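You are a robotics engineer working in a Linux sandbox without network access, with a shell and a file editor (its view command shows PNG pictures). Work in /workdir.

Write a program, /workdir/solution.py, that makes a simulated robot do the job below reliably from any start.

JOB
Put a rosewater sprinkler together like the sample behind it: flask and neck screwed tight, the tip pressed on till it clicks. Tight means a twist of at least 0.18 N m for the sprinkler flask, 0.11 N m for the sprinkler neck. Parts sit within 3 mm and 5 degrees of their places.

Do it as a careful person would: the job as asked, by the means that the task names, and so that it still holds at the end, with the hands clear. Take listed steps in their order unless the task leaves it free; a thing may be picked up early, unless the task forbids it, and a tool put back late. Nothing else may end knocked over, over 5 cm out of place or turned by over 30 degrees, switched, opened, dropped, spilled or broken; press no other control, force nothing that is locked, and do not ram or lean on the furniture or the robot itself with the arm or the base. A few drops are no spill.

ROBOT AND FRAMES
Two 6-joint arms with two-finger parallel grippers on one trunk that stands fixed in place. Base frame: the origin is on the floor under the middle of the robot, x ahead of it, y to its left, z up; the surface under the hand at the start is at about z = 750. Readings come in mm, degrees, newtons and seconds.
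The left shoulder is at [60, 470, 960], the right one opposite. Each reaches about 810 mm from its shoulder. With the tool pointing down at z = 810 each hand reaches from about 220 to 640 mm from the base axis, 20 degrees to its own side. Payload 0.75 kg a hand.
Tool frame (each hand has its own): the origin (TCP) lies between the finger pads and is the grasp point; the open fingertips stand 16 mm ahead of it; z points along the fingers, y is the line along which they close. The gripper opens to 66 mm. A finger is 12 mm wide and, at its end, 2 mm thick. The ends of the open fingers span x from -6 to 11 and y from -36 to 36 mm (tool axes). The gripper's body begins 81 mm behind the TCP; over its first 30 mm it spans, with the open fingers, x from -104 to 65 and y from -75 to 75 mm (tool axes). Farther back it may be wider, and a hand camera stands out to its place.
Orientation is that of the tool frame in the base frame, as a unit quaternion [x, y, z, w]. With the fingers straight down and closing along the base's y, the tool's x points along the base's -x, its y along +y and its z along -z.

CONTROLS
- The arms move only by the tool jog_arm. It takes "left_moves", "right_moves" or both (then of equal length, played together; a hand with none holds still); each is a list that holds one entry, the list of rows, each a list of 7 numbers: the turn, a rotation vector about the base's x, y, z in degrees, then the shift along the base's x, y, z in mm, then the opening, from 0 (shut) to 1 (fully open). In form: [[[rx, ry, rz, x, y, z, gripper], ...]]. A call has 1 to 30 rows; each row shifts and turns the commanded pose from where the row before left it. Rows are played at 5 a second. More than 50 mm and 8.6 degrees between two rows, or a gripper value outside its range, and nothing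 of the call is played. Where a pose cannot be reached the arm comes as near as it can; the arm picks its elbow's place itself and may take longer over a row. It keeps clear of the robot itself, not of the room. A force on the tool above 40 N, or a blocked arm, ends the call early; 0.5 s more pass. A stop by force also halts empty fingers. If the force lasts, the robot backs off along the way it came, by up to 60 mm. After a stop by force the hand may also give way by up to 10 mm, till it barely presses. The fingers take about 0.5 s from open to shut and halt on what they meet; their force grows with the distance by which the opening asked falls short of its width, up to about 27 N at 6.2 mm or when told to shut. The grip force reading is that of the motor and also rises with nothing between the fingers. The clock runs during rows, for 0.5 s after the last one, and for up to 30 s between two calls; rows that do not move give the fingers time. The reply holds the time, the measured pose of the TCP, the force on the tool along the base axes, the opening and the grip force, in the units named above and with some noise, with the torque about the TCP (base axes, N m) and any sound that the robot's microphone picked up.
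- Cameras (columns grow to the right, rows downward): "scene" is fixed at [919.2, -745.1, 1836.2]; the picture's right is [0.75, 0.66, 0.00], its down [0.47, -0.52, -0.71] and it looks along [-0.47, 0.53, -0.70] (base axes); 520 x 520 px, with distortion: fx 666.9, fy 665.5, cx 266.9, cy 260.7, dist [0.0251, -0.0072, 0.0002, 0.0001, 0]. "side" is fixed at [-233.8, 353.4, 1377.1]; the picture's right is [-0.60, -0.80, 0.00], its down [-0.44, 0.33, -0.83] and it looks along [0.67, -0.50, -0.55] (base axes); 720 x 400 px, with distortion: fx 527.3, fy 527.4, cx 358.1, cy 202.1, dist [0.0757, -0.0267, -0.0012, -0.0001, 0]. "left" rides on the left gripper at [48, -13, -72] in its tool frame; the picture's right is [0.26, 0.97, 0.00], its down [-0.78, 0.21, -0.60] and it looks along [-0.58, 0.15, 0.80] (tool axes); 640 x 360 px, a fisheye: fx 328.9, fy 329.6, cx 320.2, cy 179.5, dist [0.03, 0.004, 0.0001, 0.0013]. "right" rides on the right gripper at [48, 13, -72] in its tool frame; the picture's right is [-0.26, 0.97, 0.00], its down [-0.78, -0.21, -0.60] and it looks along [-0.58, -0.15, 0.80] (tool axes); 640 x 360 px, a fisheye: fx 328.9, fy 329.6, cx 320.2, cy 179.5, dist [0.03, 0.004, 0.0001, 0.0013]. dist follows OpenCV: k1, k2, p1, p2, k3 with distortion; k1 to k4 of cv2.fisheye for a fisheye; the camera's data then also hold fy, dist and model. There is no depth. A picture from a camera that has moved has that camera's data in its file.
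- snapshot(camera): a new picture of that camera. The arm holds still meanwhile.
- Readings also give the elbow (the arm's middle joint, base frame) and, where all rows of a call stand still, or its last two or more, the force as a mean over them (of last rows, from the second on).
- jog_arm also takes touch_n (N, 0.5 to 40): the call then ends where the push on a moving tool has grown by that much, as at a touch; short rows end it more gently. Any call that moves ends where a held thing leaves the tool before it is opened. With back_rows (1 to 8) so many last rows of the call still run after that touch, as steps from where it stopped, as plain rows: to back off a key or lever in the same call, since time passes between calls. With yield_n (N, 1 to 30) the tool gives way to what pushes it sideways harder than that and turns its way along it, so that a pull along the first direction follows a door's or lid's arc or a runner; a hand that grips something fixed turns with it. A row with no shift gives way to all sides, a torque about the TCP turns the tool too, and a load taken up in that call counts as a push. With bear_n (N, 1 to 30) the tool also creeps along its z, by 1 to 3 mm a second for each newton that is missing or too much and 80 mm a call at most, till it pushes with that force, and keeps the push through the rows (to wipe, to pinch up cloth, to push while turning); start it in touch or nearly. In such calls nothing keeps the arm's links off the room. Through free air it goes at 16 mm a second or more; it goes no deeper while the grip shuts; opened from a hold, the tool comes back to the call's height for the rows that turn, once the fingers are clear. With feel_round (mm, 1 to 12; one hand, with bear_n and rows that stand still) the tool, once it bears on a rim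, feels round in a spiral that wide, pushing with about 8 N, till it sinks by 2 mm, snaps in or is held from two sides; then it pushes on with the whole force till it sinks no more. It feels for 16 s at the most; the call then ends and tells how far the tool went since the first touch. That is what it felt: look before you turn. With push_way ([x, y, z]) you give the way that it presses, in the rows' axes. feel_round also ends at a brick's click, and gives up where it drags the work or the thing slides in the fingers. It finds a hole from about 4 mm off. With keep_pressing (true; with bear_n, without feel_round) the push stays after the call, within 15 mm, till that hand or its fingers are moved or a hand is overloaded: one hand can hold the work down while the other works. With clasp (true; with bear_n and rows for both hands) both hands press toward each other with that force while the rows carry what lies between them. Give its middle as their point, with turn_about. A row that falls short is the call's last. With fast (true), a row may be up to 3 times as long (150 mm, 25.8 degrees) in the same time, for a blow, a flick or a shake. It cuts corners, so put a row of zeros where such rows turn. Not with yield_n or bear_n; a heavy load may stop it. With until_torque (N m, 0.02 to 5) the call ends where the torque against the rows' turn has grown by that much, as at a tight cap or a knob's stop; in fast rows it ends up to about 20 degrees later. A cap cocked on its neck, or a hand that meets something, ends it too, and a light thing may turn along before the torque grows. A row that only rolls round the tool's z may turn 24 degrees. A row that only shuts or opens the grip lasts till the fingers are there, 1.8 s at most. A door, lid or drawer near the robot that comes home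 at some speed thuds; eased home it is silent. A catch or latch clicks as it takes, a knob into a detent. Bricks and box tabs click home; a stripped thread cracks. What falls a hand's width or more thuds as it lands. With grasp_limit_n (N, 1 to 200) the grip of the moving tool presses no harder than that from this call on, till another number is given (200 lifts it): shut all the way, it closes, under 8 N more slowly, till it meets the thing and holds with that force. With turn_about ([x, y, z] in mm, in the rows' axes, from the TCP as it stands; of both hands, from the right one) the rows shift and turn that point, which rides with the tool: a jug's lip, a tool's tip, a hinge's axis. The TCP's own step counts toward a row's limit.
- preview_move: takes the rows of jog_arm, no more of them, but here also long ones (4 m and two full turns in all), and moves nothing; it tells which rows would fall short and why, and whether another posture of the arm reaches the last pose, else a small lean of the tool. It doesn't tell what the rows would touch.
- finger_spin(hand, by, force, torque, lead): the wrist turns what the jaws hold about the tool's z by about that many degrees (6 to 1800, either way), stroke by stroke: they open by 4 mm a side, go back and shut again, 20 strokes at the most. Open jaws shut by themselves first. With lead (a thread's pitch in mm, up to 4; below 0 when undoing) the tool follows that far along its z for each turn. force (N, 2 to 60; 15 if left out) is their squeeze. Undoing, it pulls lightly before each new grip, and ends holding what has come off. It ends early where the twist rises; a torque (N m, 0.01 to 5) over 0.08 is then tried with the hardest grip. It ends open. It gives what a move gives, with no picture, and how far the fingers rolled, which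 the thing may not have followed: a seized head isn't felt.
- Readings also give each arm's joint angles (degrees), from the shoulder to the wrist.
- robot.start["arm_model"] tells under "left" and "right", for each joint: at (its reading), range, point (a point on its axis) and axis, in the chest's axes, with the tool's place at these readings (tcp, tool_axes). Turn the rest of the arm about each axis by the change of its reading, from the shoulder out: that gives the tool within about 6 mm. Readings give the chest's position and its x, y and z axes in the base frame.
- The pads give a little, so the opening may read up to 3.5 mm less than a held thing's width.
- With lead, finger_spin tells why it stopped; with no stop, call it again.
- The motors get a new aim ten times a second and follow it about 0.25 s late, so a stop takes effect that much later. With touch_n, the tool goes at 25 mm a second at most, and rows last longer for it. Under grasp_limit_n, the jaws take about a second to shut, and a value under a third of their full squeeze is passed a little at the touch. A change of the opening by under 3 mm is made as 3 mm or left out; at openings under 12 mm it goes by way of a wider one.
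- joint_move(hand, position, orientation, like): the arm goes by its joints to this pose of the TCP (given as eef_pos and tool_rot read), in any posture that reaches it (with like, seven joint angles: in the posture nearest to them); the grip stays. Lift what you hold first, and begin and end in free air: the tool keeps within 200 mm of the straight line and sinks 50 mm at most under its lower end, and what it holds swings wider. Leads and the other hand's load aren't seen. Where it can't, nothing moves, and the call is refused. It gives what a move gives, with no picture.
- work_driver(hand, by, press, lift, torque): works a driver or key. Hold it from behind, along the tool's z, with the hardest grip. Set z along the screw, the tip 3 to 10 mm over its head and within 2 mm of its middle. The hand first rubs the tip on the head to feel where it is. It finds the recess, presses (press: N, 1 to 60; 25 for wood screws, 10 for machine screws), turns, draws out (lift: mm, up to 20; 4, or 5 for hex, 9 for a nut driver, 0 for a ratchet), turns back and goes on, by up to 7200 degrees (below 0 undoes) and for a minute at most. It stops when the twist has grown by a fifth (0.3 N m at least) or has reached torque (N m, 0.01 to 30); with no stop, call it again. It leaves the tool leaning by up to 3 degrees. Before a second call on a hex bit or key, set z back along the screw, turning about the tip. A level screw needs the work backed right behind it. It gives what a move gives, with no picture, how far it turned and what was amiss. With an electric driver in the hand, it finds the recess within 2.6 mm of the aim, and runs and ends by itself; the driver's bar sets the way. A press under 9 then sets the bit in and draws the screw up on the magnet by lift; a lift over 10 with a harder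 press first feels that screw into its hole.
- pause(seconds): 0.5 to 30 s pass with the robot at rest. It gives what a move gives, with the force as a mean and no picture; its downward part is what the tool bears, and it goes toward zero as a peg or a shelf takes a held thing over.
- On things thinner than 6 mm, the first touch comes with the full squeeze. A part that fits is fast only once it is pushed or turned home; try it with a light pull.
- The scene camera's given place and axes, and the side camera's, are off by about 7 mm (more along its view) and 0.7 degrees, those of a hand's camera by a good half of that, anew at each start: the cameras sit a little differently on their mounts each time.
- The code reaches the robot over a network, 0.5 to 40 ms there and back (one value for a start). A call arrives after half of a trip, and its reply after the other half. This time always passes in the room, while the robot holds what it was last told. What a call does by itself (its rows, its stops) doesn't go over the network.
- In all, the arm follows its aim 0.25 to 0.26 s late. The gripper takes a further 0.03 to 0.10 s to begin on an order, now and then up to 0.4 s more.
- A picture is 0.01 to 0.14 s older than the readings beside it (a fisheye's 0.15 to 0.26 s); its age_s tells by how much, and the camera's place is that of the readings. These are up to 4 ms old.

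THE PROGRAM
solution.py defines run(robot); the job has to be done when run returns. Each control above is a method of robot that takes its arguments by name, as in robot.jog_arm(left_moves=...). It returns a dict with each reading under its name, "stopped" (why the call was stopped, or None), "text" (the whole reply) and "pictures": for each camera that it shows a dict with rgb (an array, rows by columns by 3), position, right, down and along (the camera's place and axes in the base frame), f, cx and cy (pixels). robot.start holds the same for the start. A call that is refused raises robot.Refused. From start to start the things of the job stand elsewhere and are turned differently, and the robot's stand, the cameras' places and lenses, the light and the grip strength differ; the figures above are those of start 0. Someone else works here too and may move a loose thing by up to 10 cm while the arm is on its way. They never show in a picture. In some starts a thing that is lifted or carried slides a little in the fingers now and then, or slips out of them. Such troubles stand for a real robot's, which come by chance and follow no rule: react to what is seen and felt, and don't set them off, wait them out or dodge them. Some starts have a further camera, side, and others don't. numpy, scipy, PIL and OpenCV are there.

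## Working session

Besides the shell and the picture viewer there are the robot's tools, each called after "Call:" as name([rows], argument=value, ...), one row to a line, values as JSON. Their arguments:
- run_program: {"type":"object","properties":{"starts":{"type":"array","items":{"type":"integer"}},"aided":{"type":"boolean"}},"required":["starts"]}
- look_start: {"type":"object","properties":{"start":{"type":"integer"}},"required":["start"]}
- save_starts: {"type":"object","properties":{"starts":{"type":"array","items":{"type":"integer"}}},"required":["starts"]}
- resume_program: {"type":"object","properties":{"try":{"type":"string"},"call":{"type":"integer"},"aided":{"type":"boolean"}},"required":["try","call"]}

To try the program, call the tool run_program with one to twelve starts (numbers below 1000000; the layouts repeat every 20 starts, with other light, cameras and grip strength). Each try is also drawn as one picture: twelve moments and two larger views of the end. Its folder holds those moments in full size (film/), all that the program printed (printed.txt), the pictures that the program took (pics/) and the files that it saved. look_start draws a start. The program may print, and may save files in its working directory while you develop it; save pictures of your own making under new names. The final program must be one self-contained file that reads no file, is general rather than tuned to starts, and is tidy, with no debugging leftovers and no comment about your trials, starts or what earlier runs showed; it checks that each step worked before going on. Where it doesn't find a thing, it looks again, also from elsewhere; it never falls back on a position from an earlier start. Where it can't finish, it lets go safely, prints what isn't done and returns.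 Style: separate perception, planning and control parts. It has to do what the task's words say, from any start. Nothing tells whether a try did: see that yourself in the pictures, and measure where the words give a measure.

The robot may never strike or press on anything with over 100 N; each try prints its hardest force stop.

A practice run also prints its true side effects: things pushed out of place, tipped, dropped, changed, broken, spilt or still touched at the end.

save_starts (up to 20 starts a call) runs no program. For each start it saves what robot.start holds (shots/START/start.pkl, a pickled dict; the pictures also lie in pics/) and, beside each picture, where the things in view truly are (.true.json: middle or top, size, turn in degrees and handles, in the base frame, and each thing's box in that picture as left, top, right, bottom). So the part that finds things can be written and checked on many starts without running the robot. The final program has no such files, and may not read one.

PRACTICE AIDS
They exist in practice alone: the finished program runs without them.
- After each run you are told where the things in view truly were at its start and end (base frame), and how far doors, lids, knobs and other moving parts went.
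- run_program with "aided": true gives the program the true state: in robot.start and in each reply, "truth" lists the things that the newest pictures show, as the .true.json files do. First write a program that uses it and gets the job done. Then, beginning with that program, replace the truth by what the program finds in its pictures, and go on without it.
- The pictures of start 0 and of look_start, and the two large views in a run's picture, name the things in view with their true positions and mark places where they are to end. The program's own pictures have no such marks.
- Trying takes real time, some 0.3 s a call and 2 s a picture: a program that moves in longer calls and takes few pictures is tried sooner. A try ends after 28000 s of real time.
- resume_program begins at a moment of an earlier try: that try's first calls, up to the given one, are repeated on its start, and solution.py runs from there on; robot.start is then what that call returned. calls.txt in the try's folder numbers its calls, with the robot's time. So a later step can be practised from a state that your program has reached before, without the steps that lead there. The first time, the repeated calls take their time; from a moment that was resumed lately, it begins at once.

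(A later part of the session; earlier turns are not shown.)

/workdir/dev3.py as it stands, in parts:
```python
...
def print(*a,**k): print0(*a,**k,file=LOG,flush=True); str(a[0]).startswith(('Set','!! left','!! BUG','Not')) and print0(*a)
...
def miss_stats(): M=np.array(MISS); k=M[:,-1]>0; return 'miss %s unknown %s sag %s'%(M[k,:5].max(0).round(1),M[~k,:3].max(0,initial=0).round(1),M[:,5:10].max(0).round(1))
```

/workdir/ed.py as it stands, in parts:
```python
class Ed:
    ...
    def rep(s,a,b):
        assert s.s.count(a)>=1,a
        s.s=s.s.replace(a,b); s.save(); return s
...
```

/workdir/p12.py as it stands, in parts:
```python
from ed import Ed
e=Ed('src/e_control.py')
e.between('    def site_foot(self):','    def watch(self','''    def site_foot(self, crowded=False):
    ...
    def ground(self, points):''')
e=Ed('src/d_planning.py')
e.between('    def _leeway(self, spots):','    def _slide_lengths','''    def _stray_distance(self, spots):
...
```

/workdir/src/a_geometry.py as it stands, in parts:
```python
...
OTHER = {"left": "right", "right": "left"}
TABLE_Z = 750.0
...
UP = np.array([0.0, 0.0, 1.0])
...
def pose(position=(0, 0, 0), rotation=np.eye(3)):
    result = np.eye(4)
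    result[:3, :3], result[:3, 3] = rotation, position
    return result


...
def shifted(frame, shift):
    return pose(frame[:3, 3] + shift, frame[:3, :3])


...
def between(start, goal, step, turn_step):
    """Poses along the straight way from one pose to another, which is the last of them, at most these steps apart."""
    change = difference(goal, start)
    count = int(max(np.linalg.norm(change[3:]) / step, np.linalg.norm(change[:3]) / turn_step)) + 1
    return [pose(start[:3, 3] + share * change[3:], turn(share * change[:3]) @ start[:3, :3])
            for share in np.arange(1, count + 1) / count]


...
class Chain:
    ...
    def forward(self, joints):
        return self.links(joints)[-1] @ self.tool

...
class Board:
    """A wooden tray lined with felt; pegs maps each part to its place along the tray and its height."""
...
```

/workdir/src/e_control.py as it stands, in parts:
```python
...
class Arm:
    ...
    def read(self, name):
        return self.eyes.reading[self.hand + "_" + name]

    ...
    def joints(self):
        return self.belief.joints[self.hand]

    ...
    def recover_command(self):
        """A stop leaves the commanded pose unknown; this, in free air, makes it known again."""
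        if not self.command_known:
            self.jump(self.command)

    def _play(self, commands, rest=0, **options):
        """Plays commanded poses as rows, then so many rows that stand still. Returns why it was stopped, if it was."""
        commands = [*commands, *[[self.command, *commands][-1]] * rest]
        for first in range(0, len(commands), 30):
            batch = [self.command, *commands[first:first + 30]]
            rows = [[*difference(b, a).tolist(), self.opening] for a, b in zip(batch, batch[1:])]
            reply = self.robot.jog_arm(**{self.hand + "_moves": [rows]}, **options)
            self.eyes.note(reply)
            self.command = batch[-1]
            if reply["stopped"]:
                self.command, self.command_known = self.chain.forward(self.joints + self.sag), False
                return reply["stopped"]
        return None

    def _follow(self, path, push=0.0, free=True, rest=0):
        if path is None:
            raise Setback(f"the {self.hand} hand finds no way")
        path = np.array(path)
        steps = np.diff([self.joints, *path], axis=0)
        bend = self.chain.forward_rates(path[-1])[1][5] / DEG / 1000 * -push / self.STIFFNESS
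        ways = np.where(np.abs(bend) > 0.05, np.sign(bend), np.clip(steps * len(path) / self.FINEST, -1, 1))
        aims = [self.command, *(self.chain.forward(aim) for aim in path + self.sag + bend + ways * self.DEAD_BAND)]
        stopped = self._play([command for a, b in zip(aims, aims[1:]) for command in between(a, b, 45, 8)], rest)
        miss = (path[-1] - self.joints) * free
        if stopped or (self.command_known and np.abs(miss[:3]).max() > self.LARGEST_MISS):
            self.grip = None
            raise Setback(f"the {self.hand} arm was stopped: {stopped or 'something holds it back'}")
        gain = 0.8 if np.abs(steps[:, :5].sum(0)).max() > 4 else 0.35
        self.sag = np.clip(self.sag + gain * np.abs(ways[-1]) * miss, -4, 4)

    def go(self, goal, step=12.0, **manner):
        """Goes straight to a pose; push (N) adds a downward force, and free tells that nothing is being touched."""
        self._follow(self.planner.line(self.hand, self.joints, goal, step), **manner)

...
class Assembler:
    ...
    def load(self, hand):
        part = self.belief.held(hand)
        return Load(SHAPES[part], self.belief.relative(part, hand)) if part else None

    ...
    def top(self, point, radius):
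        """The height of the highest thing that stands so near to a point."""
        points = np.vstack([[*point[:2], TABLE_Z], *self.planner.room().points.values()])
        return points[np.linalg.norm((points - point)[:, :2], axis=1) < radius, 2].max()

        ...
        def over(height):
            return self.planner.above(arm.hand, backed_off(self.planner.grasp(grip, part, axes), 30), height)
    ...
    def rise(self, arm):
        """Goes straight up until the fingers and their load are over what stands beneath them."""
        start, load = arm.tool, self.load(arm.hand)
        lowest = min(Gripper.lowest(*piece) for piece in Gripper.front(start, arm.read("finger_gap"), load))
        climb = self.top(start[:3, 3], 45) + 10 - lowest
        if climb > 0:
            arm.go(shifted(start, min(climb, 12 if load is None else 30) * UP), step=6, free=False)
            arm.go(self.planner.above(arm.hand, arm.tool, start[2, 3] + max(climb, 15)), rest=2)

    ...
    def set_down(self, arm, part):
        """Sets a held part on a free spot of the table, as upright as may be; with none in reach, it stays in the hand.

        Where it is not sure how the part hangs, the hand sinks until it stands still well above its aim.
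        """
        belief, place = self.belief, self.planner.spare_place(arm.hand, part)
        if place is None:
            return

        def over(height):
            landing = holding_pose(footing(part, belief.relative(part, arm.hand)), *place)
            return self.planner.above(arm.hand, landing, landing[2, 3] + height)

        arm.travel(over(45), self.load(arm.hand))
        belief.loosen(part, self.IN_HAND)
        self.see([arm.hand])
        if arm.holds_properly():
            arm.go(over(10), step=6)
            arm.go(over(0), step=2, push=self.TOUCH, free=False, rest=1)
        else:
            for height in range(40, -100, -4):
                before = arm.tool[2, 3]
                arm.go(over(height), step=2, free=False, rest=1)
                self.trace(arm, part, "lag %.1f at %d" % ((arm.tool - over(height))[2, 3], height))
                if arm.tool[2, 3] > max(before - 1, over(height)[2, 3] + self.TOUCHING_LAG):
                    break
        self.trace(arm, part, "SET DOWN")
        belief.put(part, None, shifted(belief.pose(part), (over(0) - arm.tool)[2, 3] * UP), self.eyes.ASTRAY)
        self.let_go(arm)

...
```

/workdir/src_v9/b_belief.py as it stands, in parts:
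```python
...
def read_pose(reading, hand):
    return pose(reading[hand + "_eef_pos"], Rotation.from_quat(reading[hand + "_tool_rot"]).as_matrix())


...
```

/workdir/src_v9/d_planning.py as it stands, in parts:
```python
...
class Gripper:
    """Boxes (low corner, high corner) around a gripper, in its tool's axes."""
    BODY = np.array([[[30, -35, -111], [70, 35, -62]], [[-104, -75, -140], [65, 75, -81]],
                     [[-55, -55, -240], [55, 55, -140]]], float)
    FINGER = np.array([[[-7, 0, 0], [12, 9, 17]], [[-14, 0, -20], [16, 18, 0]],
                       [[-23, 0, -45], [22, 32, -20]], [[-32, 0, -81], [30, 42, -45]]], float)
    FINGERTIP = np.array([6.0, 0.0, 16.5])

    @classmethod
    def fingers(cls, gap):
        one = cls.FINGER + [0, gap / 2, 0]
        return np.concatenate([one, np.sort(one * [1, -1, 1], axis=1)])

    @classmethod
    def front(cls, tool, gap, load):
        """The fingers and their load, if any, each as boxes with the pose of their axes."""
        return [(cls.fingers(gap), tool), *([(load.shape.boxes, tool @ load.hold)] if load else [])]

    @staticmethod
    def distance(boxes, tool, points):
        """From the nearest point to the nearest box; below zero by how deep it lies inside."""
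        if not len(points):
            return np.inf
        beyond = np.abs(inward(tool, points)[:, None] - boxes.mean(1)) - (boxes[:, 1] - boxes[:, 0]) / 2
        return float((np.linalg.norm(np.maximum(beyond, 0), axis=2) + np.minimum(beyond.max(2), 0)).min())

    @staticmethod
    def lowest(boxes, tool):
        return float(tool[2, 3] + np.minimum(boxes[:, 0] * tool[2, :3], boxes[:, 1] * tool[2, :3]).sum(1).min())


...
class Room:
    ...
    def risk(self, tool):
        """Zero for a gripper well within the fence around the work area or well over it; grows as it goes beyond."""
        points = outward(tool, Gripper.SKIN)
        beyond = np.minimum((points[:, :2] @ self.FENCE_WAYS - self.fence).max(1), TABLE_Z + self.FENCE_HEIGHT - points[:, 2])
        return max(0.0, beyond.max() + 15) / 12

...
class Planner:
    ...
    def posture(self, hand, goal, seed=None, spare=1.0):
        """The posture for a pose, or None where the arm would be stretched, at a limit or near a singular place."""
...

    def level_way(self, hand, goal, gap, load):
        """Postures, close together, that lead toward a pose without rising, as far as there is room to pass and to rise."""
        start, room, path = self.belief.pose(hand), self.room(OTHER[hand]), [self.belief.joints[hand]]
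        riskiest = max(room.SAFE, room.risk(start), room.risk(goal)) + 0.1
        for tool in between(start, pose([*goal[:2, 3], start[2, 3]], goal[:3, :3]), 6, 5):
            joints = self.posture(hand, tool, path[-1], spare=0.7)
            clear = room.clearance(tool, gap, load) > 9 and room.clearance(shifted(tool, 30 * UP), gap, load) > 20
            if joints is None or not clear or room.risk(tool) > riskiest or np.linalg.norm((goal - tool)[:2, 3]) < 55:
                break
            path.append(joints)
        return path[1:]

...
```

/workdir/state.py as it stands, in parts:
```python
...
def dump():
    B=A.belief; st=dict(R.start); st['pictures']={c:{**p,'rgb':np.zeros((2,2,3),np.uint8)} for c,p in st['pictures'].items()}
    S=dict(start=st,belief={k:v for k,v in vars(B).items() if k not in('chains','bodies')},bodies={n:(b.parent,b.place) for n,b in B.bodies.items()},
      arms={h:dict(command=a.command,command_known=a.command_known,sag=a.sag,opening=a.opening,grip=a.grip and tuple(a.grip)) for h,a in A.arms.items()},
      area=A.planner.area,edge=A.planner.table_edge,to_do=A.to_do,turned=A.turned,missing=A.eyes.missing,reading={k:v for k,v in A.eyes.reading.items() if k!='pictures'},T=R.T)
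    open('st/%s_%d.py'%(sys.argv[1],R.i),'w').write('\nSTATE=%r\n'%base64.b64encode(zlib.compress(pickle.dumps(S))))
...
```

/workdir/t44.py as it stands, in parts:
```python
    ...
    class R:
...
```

```bash
cd /workdir && python - <<'E'
from ed import Ed
e=Ed('src/e_control.py')
e.rep('''        miss = (path[-1] - self.joints) * free
        if stopped or (self.command_known and np.abs(miss[:3]).max() > self.LARGEST_MISS):
''','''        miss = (path[-1] - self.joints) * (free and self.command_known)
        if stopped or np.abs(miss[:3]).max() > self.LARGEST_MISS:
''')
e.rep('''            for height in range(40, -100, -4):
''','''            arm.go(over(42), step=4, rest=2)
            for height in range(38, -100, -4):
''')
e=Ed('src/d_planning.py')
e.between('    def level_way(self','            joints = self.posture(hand, tool, path[-1], spare=0.7)','''    def level_way(self, hand, goal, gap, load):
        """Postures, close together, that lead toward a pose low over the boards, as far as there is room to pass and to rise."""
        start, room, path = self.belief.pose(hand), self.room(OTHER[hand]), [self.belief.joints[hand]]
        start = shifted(start, max(0.0, TABLE_Z + Board.felt_z + 12 - Gripper.reach_down(start, gap, load)) * UP)
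        riskiest = max(room.SAFE, room.risk(start), room.risk(goal)) + 0.1
        for tool in between(start, pose([*goal[:2, 3], start[2, 3]], goal[:3, :3]), 6, 5):
''')
e.rep('''    @staticmethod
    def distance(boxes''','''    @classmethod
    def reach_down(cls, tool, gap, load):
        """The height of the lowest point of the fingers and their load."""
        return min(cls.lowest(*piece) for piece in cls.front(tool, gap, load))

    @staticmethod
    def distance(boxes''')
e=Ed('src/e_control.py')
e.rep('''        lowest = min(Gripper.lowest(*piece) for piece in Gripper.front(start, arm.read("finger_gap"), load))
        climb = self.top(start[:3, 3], 45) + 10 - lowest
''','''        climb = self.top(start[:3, 3], 45) + 10 - Gripper.reach_down(start, arm.read("finger_gap"), load)
''')
E
grep -n "felt_z" src/a_geometry.py | head -3; cat e29.py; cat t53.py
```

```text
304:    material, height, rim, felt_z = FELT, 10.5, 5.64, 11.4
311:        self.heart = np.array([turn(UP * angle) @ [28, 0, self.felt_z] for angle in range(0, 360, 45)])
319:            lines = [(self.half - self.rim, self.felt_z, LIMB, FELT, 1.0),
def run(robot):
    """lets go of the flask for a moment on its way from the peg to the foot, to compare ways of carrying"""
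    R=spy_on(robot); A=R.A=Assembler(R); t=time.time(); rng=np.random.default_rng(int(abs(robot.start['left_eef_pos'][0])*10)); B=A.belief; P=A.planner
    for arm in A.arms.values(): arm.jump(arm.home)
    try:
        A.survey([]); peg=B.position('flask')*[1,1,0]+TABLE_Z*UP; site=B.position('foot'); d=unit(site-peg); L=np.linalg.norm(site-peg)
        for n,(h,v,climb) in enumerate(COND):
            arm=A.take('flask'); load=A.load(arm.hand); hold=B.relative('flask',arm.hand)
            ax=tool_axes(P.heading(arm.hand,peg),np.arctan2(-hold[0,2],-hold[2,2])/DEG) if n else arm.tool[:3,:3]
            if n: arm.travel(holding_pose(hold,peg+50*UP,ax),load)
            arm.go(holding_pose(hold,peg+h*UP,ax),step=4,rest=1)
            u=rng.uniform(25,L-80); goal=holding_pose(hold,peg+u*d+(h+climb*u/L)*UP,ax)
            row_list=[]; play0=arm._play
            def play(commands,rest=0,**o):
                batch=[arm.command,*commands]; rows=[[*difference(b,a).tolist(),0.] for a,b in zip(batch,batch[1:])]
                rows[-1][6]=min(1.,(arm.read('finger_gap')+7)/OPENING); rows+=[[0,0,0,0,0,0,0.]]*2
                for part in ([rows[:-28],rows[-28:]] if len(rows)>30 else [rows]):
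                    r=R.jog_arm(**{arm.hand+'_moves':[part]}); A.eyes.note(r)
                arm.command=batch[-1]
                if r['stopped']: arm.command,arm.command_known=arm.chain.forward(arm.joints+arm.sag),False
            arm._play=play; arm.go(goal,step=v/5,free=False); del arm._play
            arm.grip=None; A.eyes.note(R.pause(seconds=4)); gap=arm.read('finger_gap')
            def truth():
                old=R.T.pop('flask')
                for c in (arm.hand,'scene'):
                    if 'flask' not in R.T: R.snapshot(camera=c)
                return R.T.setdefault('flask',dict(old,centre=[0,0,0],tilt=999))
            f=truth(); x='!! h%d v%d c%d u%d gap %.0f: %s z%d t%d'%(h,v,climb,u,gap,(np.array(f['centre'])-peg-u*d)[:2].round(),f['centre'][2],f['tilt'])
            try: A.withdraw()
            finally: f=truth(); print(x,'-> z%d t%d'%(f['centre'][2],f['tilt']),'collar z%d'%R.T['collar']['centre'][2])
            if f['tilt']>3 or n==len(COND)-1: break
            B.put('flask',None,pose([*f['centre'][:2],f['centre'][2]-46]),A.eyes.ON_GROUND); B.loosen('flask',(0,0,0,3,3,0))
            if abs(R.T['collar']['centre'][2]-775)>2: break
    except Exception as e: print('Setback',str(e)[:90]); A.blame(e)
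    pickle.dump(R.log,open('log.pkl','wb'))
COND=[(46,25,0),(46,25,0),(46,60,0),(46,25,0),(46,60,0),(46,110,51),(46,110,51)]
SLID_TAG='  '
# offline: how far the level carry gets, and what route follows
from t44 import *
import time
for s in range(20):
    A,B,P,T=world(s); w=P.slide(); out=[]
    if w and np.linalg.norm(w[-1]-B.position('foot'))>10: B.put('foot',None,pose(w[-1]),A.ON_TABLE)
    for part in list(PARTS)[1:]:
        _,hand,axes=P.grip(part,A.destination(part)); tool=P.grasp(PARTS[part].carry,part,axes); home=B.joints[hand]
        B.joints[hand]=P.posture(hand,tool); B.hand_over(part,hand,A.IN_HAND); B.joints[hand]=P.posture(hand,shifted(tool,34*UP),spare=0)
        hold=B.relative(part,hand); base=PARTS[part].base; ax=P.putting(hand,part,hold,A.destination(part),P.room())[1]
        over=lambda h: holding_pose(hold,outward(B.pose(base),h*UP),ax); entry=SHAPES[base].height; gap=PARTS[part].carry.width-2; load=A.load(hand)
        dist=lambda: np.linalg.norm((B.position(part)-B.position('foot'))[:2]); d0=dist()
        goal=P.above(hand,over(entry),over(entry+30)[2,3]); r0=P.route(hand,goal,gap,load)
        path=P.level_way(hand,over(entry),gap,load)
        if part=='flask' and len(path)<12:
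            room=P.room(OTHER[hand]); st=B.pose(hand); g=over(entry); ts=between(st,pose([*g[:2,3],st[2,3]],g[:3,:3]),6,5)
            print('   ',hand,'tilt %.0f turn %.0f'%(angle_between(st[:3,2],-UP),np.linalg.norm(difference(g,st)[:3])),'risk %.1f %.1f'%(room.risk(st),room.risk(g)),[(P.posture(hand,t,B.joints[hand],.7) is not None,round(room.risk(t),1),round(room.clearance(t,gap,load))) for t in ts[len(path)::5]])
        if len(path)>3: B.joints[hand]=path[-1]
        r=P.route(hand,goal,gap,load)
        out.append('%s %d>%d %s'%(part[:3],d0,dist(),'%d/%d'%(len(r),len(r0)) if r and r0 else 'NOROUTE %s %s'%(bool(r),bool(r0))))
        B.joints[hand]=home; A.seat(part,PARTS[part].home)
    print(s,' | '.join(out))
```

```bash
cd /workdir && cat runs/*/dev.txt | grep -oE 'stopped in row.*' | sed -E 's/[0-9.]+/N/g' | sort | uniq -c | sort -rn | cut -c1-260 | head; cat > t58.py <<'E'
# after a stop: how does the arm rest against the measured pose, and where is the true command?
import pickle,sys,glob,numpy as np
np.set_printoptions(precision=1,suppress=True,linewidth=200)
for d in sorted(glob.glob('runs/0[67]*_start*')):
    try: L=[x for x in pickle.load(open(d+'/log.pkl','rb')) if x[0] in('jog_arm','joint_move','pause')]
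    except: continue
    for i,(n,k,r) in enumerate(L):
        if n=='jog_arm' and r['stopped']:
            h='left' if 'left_moves' in k else 'right'; tot=np.zeros(3)
            for n2,k2,r2 in L[i+1:]:
                if n2=='jog_arm' and h+'_moves' in k2:
                    if r2['stopped']: break
                    tot+=np.array(k2[h+'_moves'][0])[:,3:6].sum(0); last=r2
                if n2=='joint_move' and k2['hand']==h:
                    print(d[5:],r['stopped'][25:60],'guess-measured',np.array(k2['position'])-tot-r[h+'_eef_pos'],'moved by jump',np.subtract(r2[h+'_eef_pos'],last[h+'_eef_pos'])); break
E
python t58.py | cut -c1-170 | awk 'NR%2==0' | head -40
```

```text
     25 stopped in row N (left hand): the held thing left the tool; the commanded pose is now the measured one
     19 stopped in row N (left hand): the held thing left the tool; the commanded pose is now the measured oneN
      9 stopped in row N (right hand): the held thing left the tool; the commanded pose is now the measured one
      7 stopped in row N (right hand): the held thing left the tool; the commanded pose is now the measured oneN
      2 stopped in row N (right hand): the arm was blocked (forearm on something outside); the commanded pose is now the measured one
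069_start13 and): the held thing left the tool; guess-measured [ 4.  -3.9  6.9] moved by jump [ 0.2 -0.2  2.8]
073_start8 nd): the held thing left the tool;  guess-measured [ 6.  -3.7 11. ] moved by jump [1.4 2.3 0. ]
074_start2 nd): the held thing left the tool;  guess-measured [1.4 1.5 8.9] moved by jump [0.3 2.1 0.2]
```

```bash
cd /workdir && python - <<'E'
from ed import Ed
e=Ed('src/e_control.py')
e.rep("self.command, self.command_known = self.chain.forward(self.joints + self.sag), False","self.command, self.command_known = read_pose(reply, self.hand), False")
e.rep('''"""A stop leaves the commanded pose unknown; this, in free air, makes it known again."""''','''"""After a stop the commanded pose is known only roughly; this, in free air, makes it exact again."""''')
e=Ed('e29.py')
e.rep("arm.chain.forward(arm.joints+arm.sag),False","read_pose(r,arm.hand),False")
e.rep("COND=[(46,25,0),(46,25,0),(46,60,0),(46,25,0),(46,60,0),(46,110,51),(46,110,51)]","COND=[(46,25,0),(46,25,0),(46,25,0),(46,25,0)]")
e.rep("x='!! h%d","x='!! left h%d")
e.rep("    pickle.dump(R.log,open('log.pkl','wb'))","    print('!! left',miss_stats()); pickle.dump(R.log,open('log.pkl','wb'))")
E
OMP_NUM_THREADS=1 timeout 500 python t53.py | cut -c1-150 | head -30; ./mkdev.sh e29.py
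```

```text
0 bea 221>59 17/36 | fla 224>59 12/30 | col 134>99 22/26 | nec 281>190 33/38 | tip 161>113 35/41
1 bea 223>58 16/37 | fla 230>59 12/30 | col 140>105 20/23 | nec 279>78 23/36 | tip 170>112 36/42
2 bea 185>59 16/30 | fla 244>59 11/25 | col 156>98 16/19 | nec 243>79 22/30 | tip 128>128 26/26
3 bea 176>58 12/22 | fla 210>58 15/32 | col 120>86 17/21 | nec 233>83 20/34 | tip 121>121 26/26
4 bea 182>58 13/27 | fla 273>59 15/35 | col 186>87 20/29 | nec 241>123 28/41 | tip 126>126 40/40
5 bea 159>58 12/21 | fla 243>65 14/31 | col 158>88 17/21 | nec 217>111 26/34 | tip 102>102 32/32
6 bea 171>59 12/21 | fla 250>59 11/30 | col 170>123 23/27 | nec 224>78 19/30 | tip 126>102 19/19
7 bea 184>59 16/28 | fla 212>58 12/28 | col 125>101 21/23 | nec 243>141 27/34 | tip 126>126 22/22
8 bea 155>59 9/22 | fla 273>65 16/40 | col 186>84 22/34 | nec 214>113 18/23 | tip 97>97 45/45
9 bea 202>59 10/34 | fla 219>65 14/38 | col 129>88 17/21 | nec 261>172 22/32 | tip 143>113 26/30
10 bea 189>59 12/24 | fla 247>58 17/40 | col 168>92 20/27 | nec 248>154 28/35 | tip 129>129 27/27
11 bea 166>59 14/28 | fla 242>59 12/29 | col 159>111 19/23 | nec 217>164 22/32 | tip 122>122 27/27
12 bea 191>59 8/22 | fla 165>65 15/28 | col 118>71 19/26 | nec 246>162 20/31 | tip 140>116 18/19
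13 bea 177>55 14/25 | fla 289>64 12/36 | col 211>141 24/30 | nec 227>77 22/34 | tip 134>105 22/24
14 bea 181>58 12/23 | fla 218>64 14/29 | col 128>87 19/23 | nec 241>141 27/35 | tip 122>122 26/26
15 bea 184>59 9/27 | fla 204>64 11/25 | col 124>101 15/16 | nec 243>160 22/31 | tip 124>101 19/21
16 bea 181>58 9/31 | fla 207>65 11/22 | col 138>102 15/17 | nec 240>170 23/35 | tip 124>124 25/25
17 bea 150>56 15/35 | fla 279>65 17/43 | col 190>77 20/31 | nec 181>87 18/24 | tip 138>104 18/19
18 bea 185>59 13/25 | fla 216>60 14/30 | col 133>93 16/19 | nec 245>149 30/39 | tip 126>126 31/31
19 bea 184>59 17/31 | fla 218>65 11/23 | col 150>104 16/18 | nec 242>127 31/42 | tip 127>127 26/26
```

Call:
run_program(starts=[0,4,6,13], aided=true)

```text
start 0: the program ran to its end; ended at 132 s after 51 calls; force stops 0; side effects: none; picture: runs/075_start0/film.png
truly, at the start (base frame, mm): sprinkler foot middle [413.0, 57.0, 783.0], turned 80.0 degrees; copper bead middle [344.0, -173.0, 777.0], turned 89.0 degrees; green petal collar middle [376.0, 181.0, 775.0], turned 82.0 degrees; sprinkler flask middle [388.0, 270.0, 808.0], turned 82.0 degrees; sprinkler neck middle [343.0, -233.0, 811.0], turned 89.0 degrees; pierced sprinkler tip middle [344.0, -113.0, 776.0], turned 89.0 degrees; long peg board middle [344.0, -173.0, 764.0], turned -91.0 degrees; sample sign middle [511.0, 54.0, 769.0], turned -65.0 degrees; water jug middle [400.0, -400.0, 855.0], turned -70.0 degrees; small peg board middle [382.0, 226.0, 764.0], turned -98.0 degrees; sample sprinkler middle [674.0, 107.0, 879.0], turned 65.0 degrees
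truly, at the end (base frame, mm): sprinkler foot middle [413.0, 57.0, 783.0], turned 80.0 degrees; copper bead middle [344.0, -173.0, 777.0], turned 89.0 degrees; green petal collar middle [392.0, 173.0, 772.0], turned 69.0 degrees; sprinkler flask middle [477.0, 122.0, 776.0], turned 49.0 degrees; sprinkler neck middle [343.0, -233.0, 811.0], turned 89.0 degrees; pierced sprinkler tip middle [344.0, -113.0, 776.0], turned 89.0 degrees; water jug middle [400.0, -400.0, 855.0], turned -70.0 degrees; long peg board middle [344.0, -173.0, 764.0], turned -91.0 degrees; small peg board middle [382.0, 226.0, 764.0], turned -98.0 degrees
!! left h46 v25 c0 u118 gap 0: [ 77. -32.] z776 t108 -> z776 t108 collar z772
!! left miss [0.4 1.2 0.5 0.4 0.5] unknown [0. 0. 0.] sag [0.2 1.1 0.7 0.2 0.4]

start 4: the program ran to its end; ended at 366 s after 184 calls; force stops 0; side effects: sp bulb is still touched; picture: runs/075_start4/film.png
truly, at the start (base frame, mm): sprinkler foot middle [462.0, -33.0, 783.0], turned 68.0 degrees; copper bead middle [350.0, -215.0, 777.0], turned 111.0 degrees; green petal collar middle [382.0, 145.0, 775.0], turned 57.0 degrees; sprinkler flask middle [432.0, 221.0, 808.0], turned 57.0 degrees; sprinkler neck middle [372.0, -270.0, 811.0], turned 111.0 degrees; pierced sprinkler tip middle [328.0, -159.0, 776.0], turned 111.0 degrees; small peg board middle [407.0, 183.0, 764.0], turned -123.0 degrees; sample sign middle [527.0, 163.0, 769.0], turned -95.0 degrees; long peg board middle [350.0, -215.0, 764.0], turned -69.0 degrees; water jug middle [400.0, -450.0, 855.0], turned -70.0 degrees; sample sprinkler middle [670.0, 55.0, 879.0], turned 70.0 degrees; white paper wrapper middle [721.0, 172.0, 751.0], its own corners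 [[725.0, 147.0, 750.0], [744.0, 182.0, 750.0], [717.0, 197.0, 750.0], [699.0, 161.0, 750.0]], 100% lying open
truly, at the end (base frame, mm): sprinkler foot middle [462.0, -33.0, 783.0], turned 68.0 degrees; copper bead middle [350.0, -215.0, 777.0], turned 111.0 degrees; green petal collar middle [382.0, 145.0, 775.0], turned 57.0 degrees; sprinkler flask middle [345.0, 38.0, 796.0], turned 16.0 degrees; sprinkler neck middle [372.0, -270.0, 811.0], turned 111.0 degrees; pierced sprinkler tip middle [328.0, -159.0, 776.0], turned 111.0 degrees; small peg board middle [407.0, 183.0, 764.0], turned -123.0 degrees; sample sign middle [527.0, 163.0, 769.0], turned -95.0 degrees; long peg board middle [350.0, -215.0, 764.0], turned -69.0 degrees; water jug middle [400.0, -450.0, 855.0], turned -70.0 degrees; sample sprinkler middle [670.0, 55.0, 879.0], turned 70.0 degrees; white paper wrapper middle [721.0, 172.0, 751.0], its own corners [[725.0, 147.0, 750.0], [744.0, 182.0, 750.0], [717.0, 197.0, 750.0], [699.0, 161.0, 750.0]], 100% lying open; red and green broom middle [765.0, -121.0, 774.0], turned 16.0 degrees
!! left h46 v25 c0 u131 gap 25: [6. 2.] z797 t4 -> z796 t0 collar z775
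!! left h46 v25 c0 u171 gap 25: [-6. -0.] z797 t7 -> z796 t0 collar z775
!! left h46 v25 c0 u114 gap 25: [ 9. -1.] z797 t7 -> z796 t0 collar z775
Setback the left arm was stopped: stopped in row 7 (left hand): the held thing left the tool; the 
!! left miss [0.5 1.9 1.3 0.5 1. ] unknown [0. 0. 0.] sag [0.4 2.2 0.9 0.3 0.8]

start 6: the program ran to its end; ended at 308 s after 150 calls; force stops 0; side effects: none; picture: runs/075_start6/film.png
truly, at the start (base frame, mm): sprinkler foot middle [417.0, 101.0, 783.0], turned 80.0 degrees; copper bead middle [433.0, -69.0, 777.0], turned 94.0 degrees; green petal collar middle [332.0, 236.0, 775.0], turned 54.0 degrees; sprinkler flask middle [385.0, 309.0, 808.0], turned 54.0 degrees; sprinkler neck middle [437.0, -129.0, 811.0], turned 94.0 degrees; pierced sprinkler tip middle [428.0, -10.0, 776.0], turned 94.0 degrees; long peg board middle [433.0, -69.0, 764.0], turned -86.0 degrees; water jug middle [400.0, -300.0, 855.0], turned -70.0 degrees; small peg board middle [358.0, 273.0, 764.0], turned -126.0 degrees; sample sign middle [551.0, 272.0, 769.0], turned -80.0 degrees; sample sprinkler middle [683.0, 199.0, 879.0], turned 119.0 degrees
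truly, at the end (base frame, mm): sprinkler foot middle [417.0, 101.0, 783.0], turned 80.0 degrees; copper bead middle [433.0, -69.0, 777.0], turned 94.0 degrees; green petal collar middle [332.0, 235.0, 775.0], turned 54.0 degrees; sprinkler flask middle [464.0, 184.0, 776.0], turned 38.0 degrees; sprinkler neck middle [437.0, -129.0, 811.0], turned 94.0 degrees; pierced sprinkler tip middle [428.0, -10.0, 776.0], turned 94.0 degrees; water jug middle [400.0, -300.0, 855.0], turned -70.0 degrees; small peg board middle [357.0, 271.0, 764.0], turned -126.0 degrees; sample sign middle [551.0, 272.0, 769.0], turned -80.0 degrees; long peg board middle [433.0, -69.0, 764.0], turned -86.0 degrees
!! left h46 v25 c0 u64 gap 25: [-6.  7.] z808 t3 -> z796 t0 collar z775
!! left h46 v25 c0 u53 gap 25: [-6.  7.] z808 t2 -> z796 t0 collar z775
!! left h46 v25 c0 u75 gap 0: [ 65. -48.] z776 t108 -> z776 t108 collar z775
!! left miss [0.2 1.3 0.8 0.3 0.8] unknown [0. 0. 0.] sag [0.4 1.1 1.1 0.3 0.6]

start 13: the program ran to its end; ended at 192 s after 81 calls; force stops 0; side effects: sp bulb is still touched; picture: runs/075_start13/film.png
truly, at the start (base frame, mm): sprinkler foot middle [365.0, 139.0, 783.0], turned 121.0 degrees; copper bead middle [398.0, -83.0, 777.0], turned 81.0 degrees; green petal collar middle [371.0, 277.0, 775.0], turned 111.0 degrees; sprinkler flask middle [339.0, 361.0, 808.0], turned 111.0 degrees; sprinkler neck middle [388.0, -143.0, 811.0], turned 81.0 degrees; pierced sprinkler tip middle [407.0, -24.0, 776.0], turned 81.0 degrees; long peg board middle [398.0, -83.0, 764.0], turned -99.0 degrees; small peg board middle [355.0, 319.0, 764.0], turned -69.0 degrees; water jug middle [350.0, -300.0, 855.0], turned -70.0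 degrees; sample sprinkler middle [592.0, 309.0, 879.0], turned 93.0 degrees; sample sign middle [487.0, 206.0, 769.0], turned -72.0 degrees; white paper wrapper middle [671.0, 322.0, 751.0], its own corners [[675.0, 297.0, 750.0], [694.0, 332.0, 750.0], [667.0, 347.0, 750.0], [649.0, 311.0, 750.0]], 100% lying open; red and green broom middle [715.0, 29.0, 774.0], turned 16.0 degrees
truly, at the end (base frame, mm): sprinkler foot middle [365.0, 139.0, 783.0], turned 121.0 degrees; copper bead middle [398.0, -83.0, 777.0], turned 81.0 degrees; green petal collar middle [332.0, 301.0, 767.0], turned 10.0 degrees; sprinkler flask middle [199.0, 288.0, 775.0], turned 43.0 degrees; sprinkler neck middle [388.0, -143.0, 811.0], turned 81.0 degrees; pierced sprinkler tip middle [407.0, -24.0, 776.0], turned 81.0 degrees; water jug middle [350.0, -300.0, 855.0], turned -70.0 degrees; small peg board middle [354.0, 320.0, 764.0], turned -69.0 degrees; sample sign middle [487.0, 206.0, 769.0], turned -72.0 degrees; sample sprinkler middle [592.0, 309.0, 879.0], turned 93.0 degrees; long peg board middle [398.0, -83.0, 764.0], turned -99.0 degrees
!! left h46 v25 c0 u129 gap 0: [-3.  9.] z809 t9 -> z808 t0 collar z775
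!! left h46 v25 c0 u78 gap 0: [-144.    1.] z775 t107 -> z775 t108 collar z767
!! left miss [0.6 1.6 0.5 0.5 0.6] unknown [0. 0. 0.] sag [0.5 1.3 0.7 0.4 0.3]
```

```bash
cd /workdir && ls && cat mkfinal.py && wc -l src/*.py && ls runs | tail -20
```

```text
an1.py
an2.py
armfit.py
bundle.py
cam.py
col.py
cues.npy
dev.txt
dev2.py
dev3.py
devlib.py
devtruth.py
e1.py
e10.py
e11.py
e12.py
e13.py
e14.py
e15.py
e16.py
e17.py
e18.py
e19.py
e2.py
e20.py
e21.py
e22.py
e23.py
e24.py
e25.py
e26.py
e27.py
e28.py
e29.py
e3.py
e30.py
e31.py
e32.py
e4.py
e5.py
e6.py
e7.py
e8.py
e9.py
ed.py
final_v1.py
final_v2.py
final_v3.py
final_v4.py
fingerfit.py
fit004.pkl
fitset.py
fm_left.npy
fm_right.npy
hold.py
jc.py
jl.py
kin.py
lg.py
mk.sh
mkdev.sh
mkfinal.py
mkres.sh
moves.pkl
off.py
off2.py
ov.py
p1.py
p10.py
p11.py
p12.py
p2.py
p3.py
p4.py
p5.py
p6.py
p7.py
p8.py
p9.py
pics
prof.pkl
pv.py
rect.py
replay.py
restore.py
route.pkl
runs
shapes.py
shots
sm.py
solution.py
src
src_v1
src_v2
src_v3
src_v4
src_v5
src_v6
src_v7
src_v8
src_v9
st
start0
state.py
t1.py
t10.py
t11.py
t12.py
t13.py
t14.py
t15.py
t16.py
t17.py
t18.py
t19.py
t2.py
t20.py
t21.py
t22.py
t23.py
t24.py
t25.py
t26.py
t27.py
t28.py
t29.py
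t3.py
t30.py
t31.py
t32.py
t33.py
t34.py
t35.py
t36.py
t37.py
t38.py
t39.py
t4.py
t40.py
t41.py
t42.py
t43.py
t44.py
t45.py
t46.py
t47.py
t48.py
t49.py
t5.py
t50.py
t51.py
t52.py
t53.py
t54.py
t55.py
t56.py
t57.py
t58.py
t6.py
t7.py
t8.py
t9.py
tips.pkl
tools.py
v
import re
s=''.join(open('/workdir/src/'+f).read() for f in 'a_geometry.py b_belief.py c_eyes.py d_planning.py e_control.py'.split())
s=s[:s.index('\n    def blame(self')]
s=''.join(l for l in s.splitlines(True) if 'self.trace(' not in l and 'self.blame(' not in l)
s+=open('/workdir/src/f_main.py').read()
compile(s,'solution.py','exec'); assert 'trace(' not in s.replace('np.trace(','')
open('/workdir/solution.py','w').write(s)
   423 src/a_geometry.py
   386 src/b_belief.py
   391 src/c_eyes.py
   448 src/d_planning.py
   653 src/e_control.py
    11 src/f_main.py
  2312 total
070_start14
070_start15
070_start17
070_start5
070_start70
070_start71
070_start8
071_start8
072_start8
073_start15
073_start8
074_start12
074_start15
074_start16
074_start2
074_start8
075_start0
075_start13
075_start4
075_start6
```

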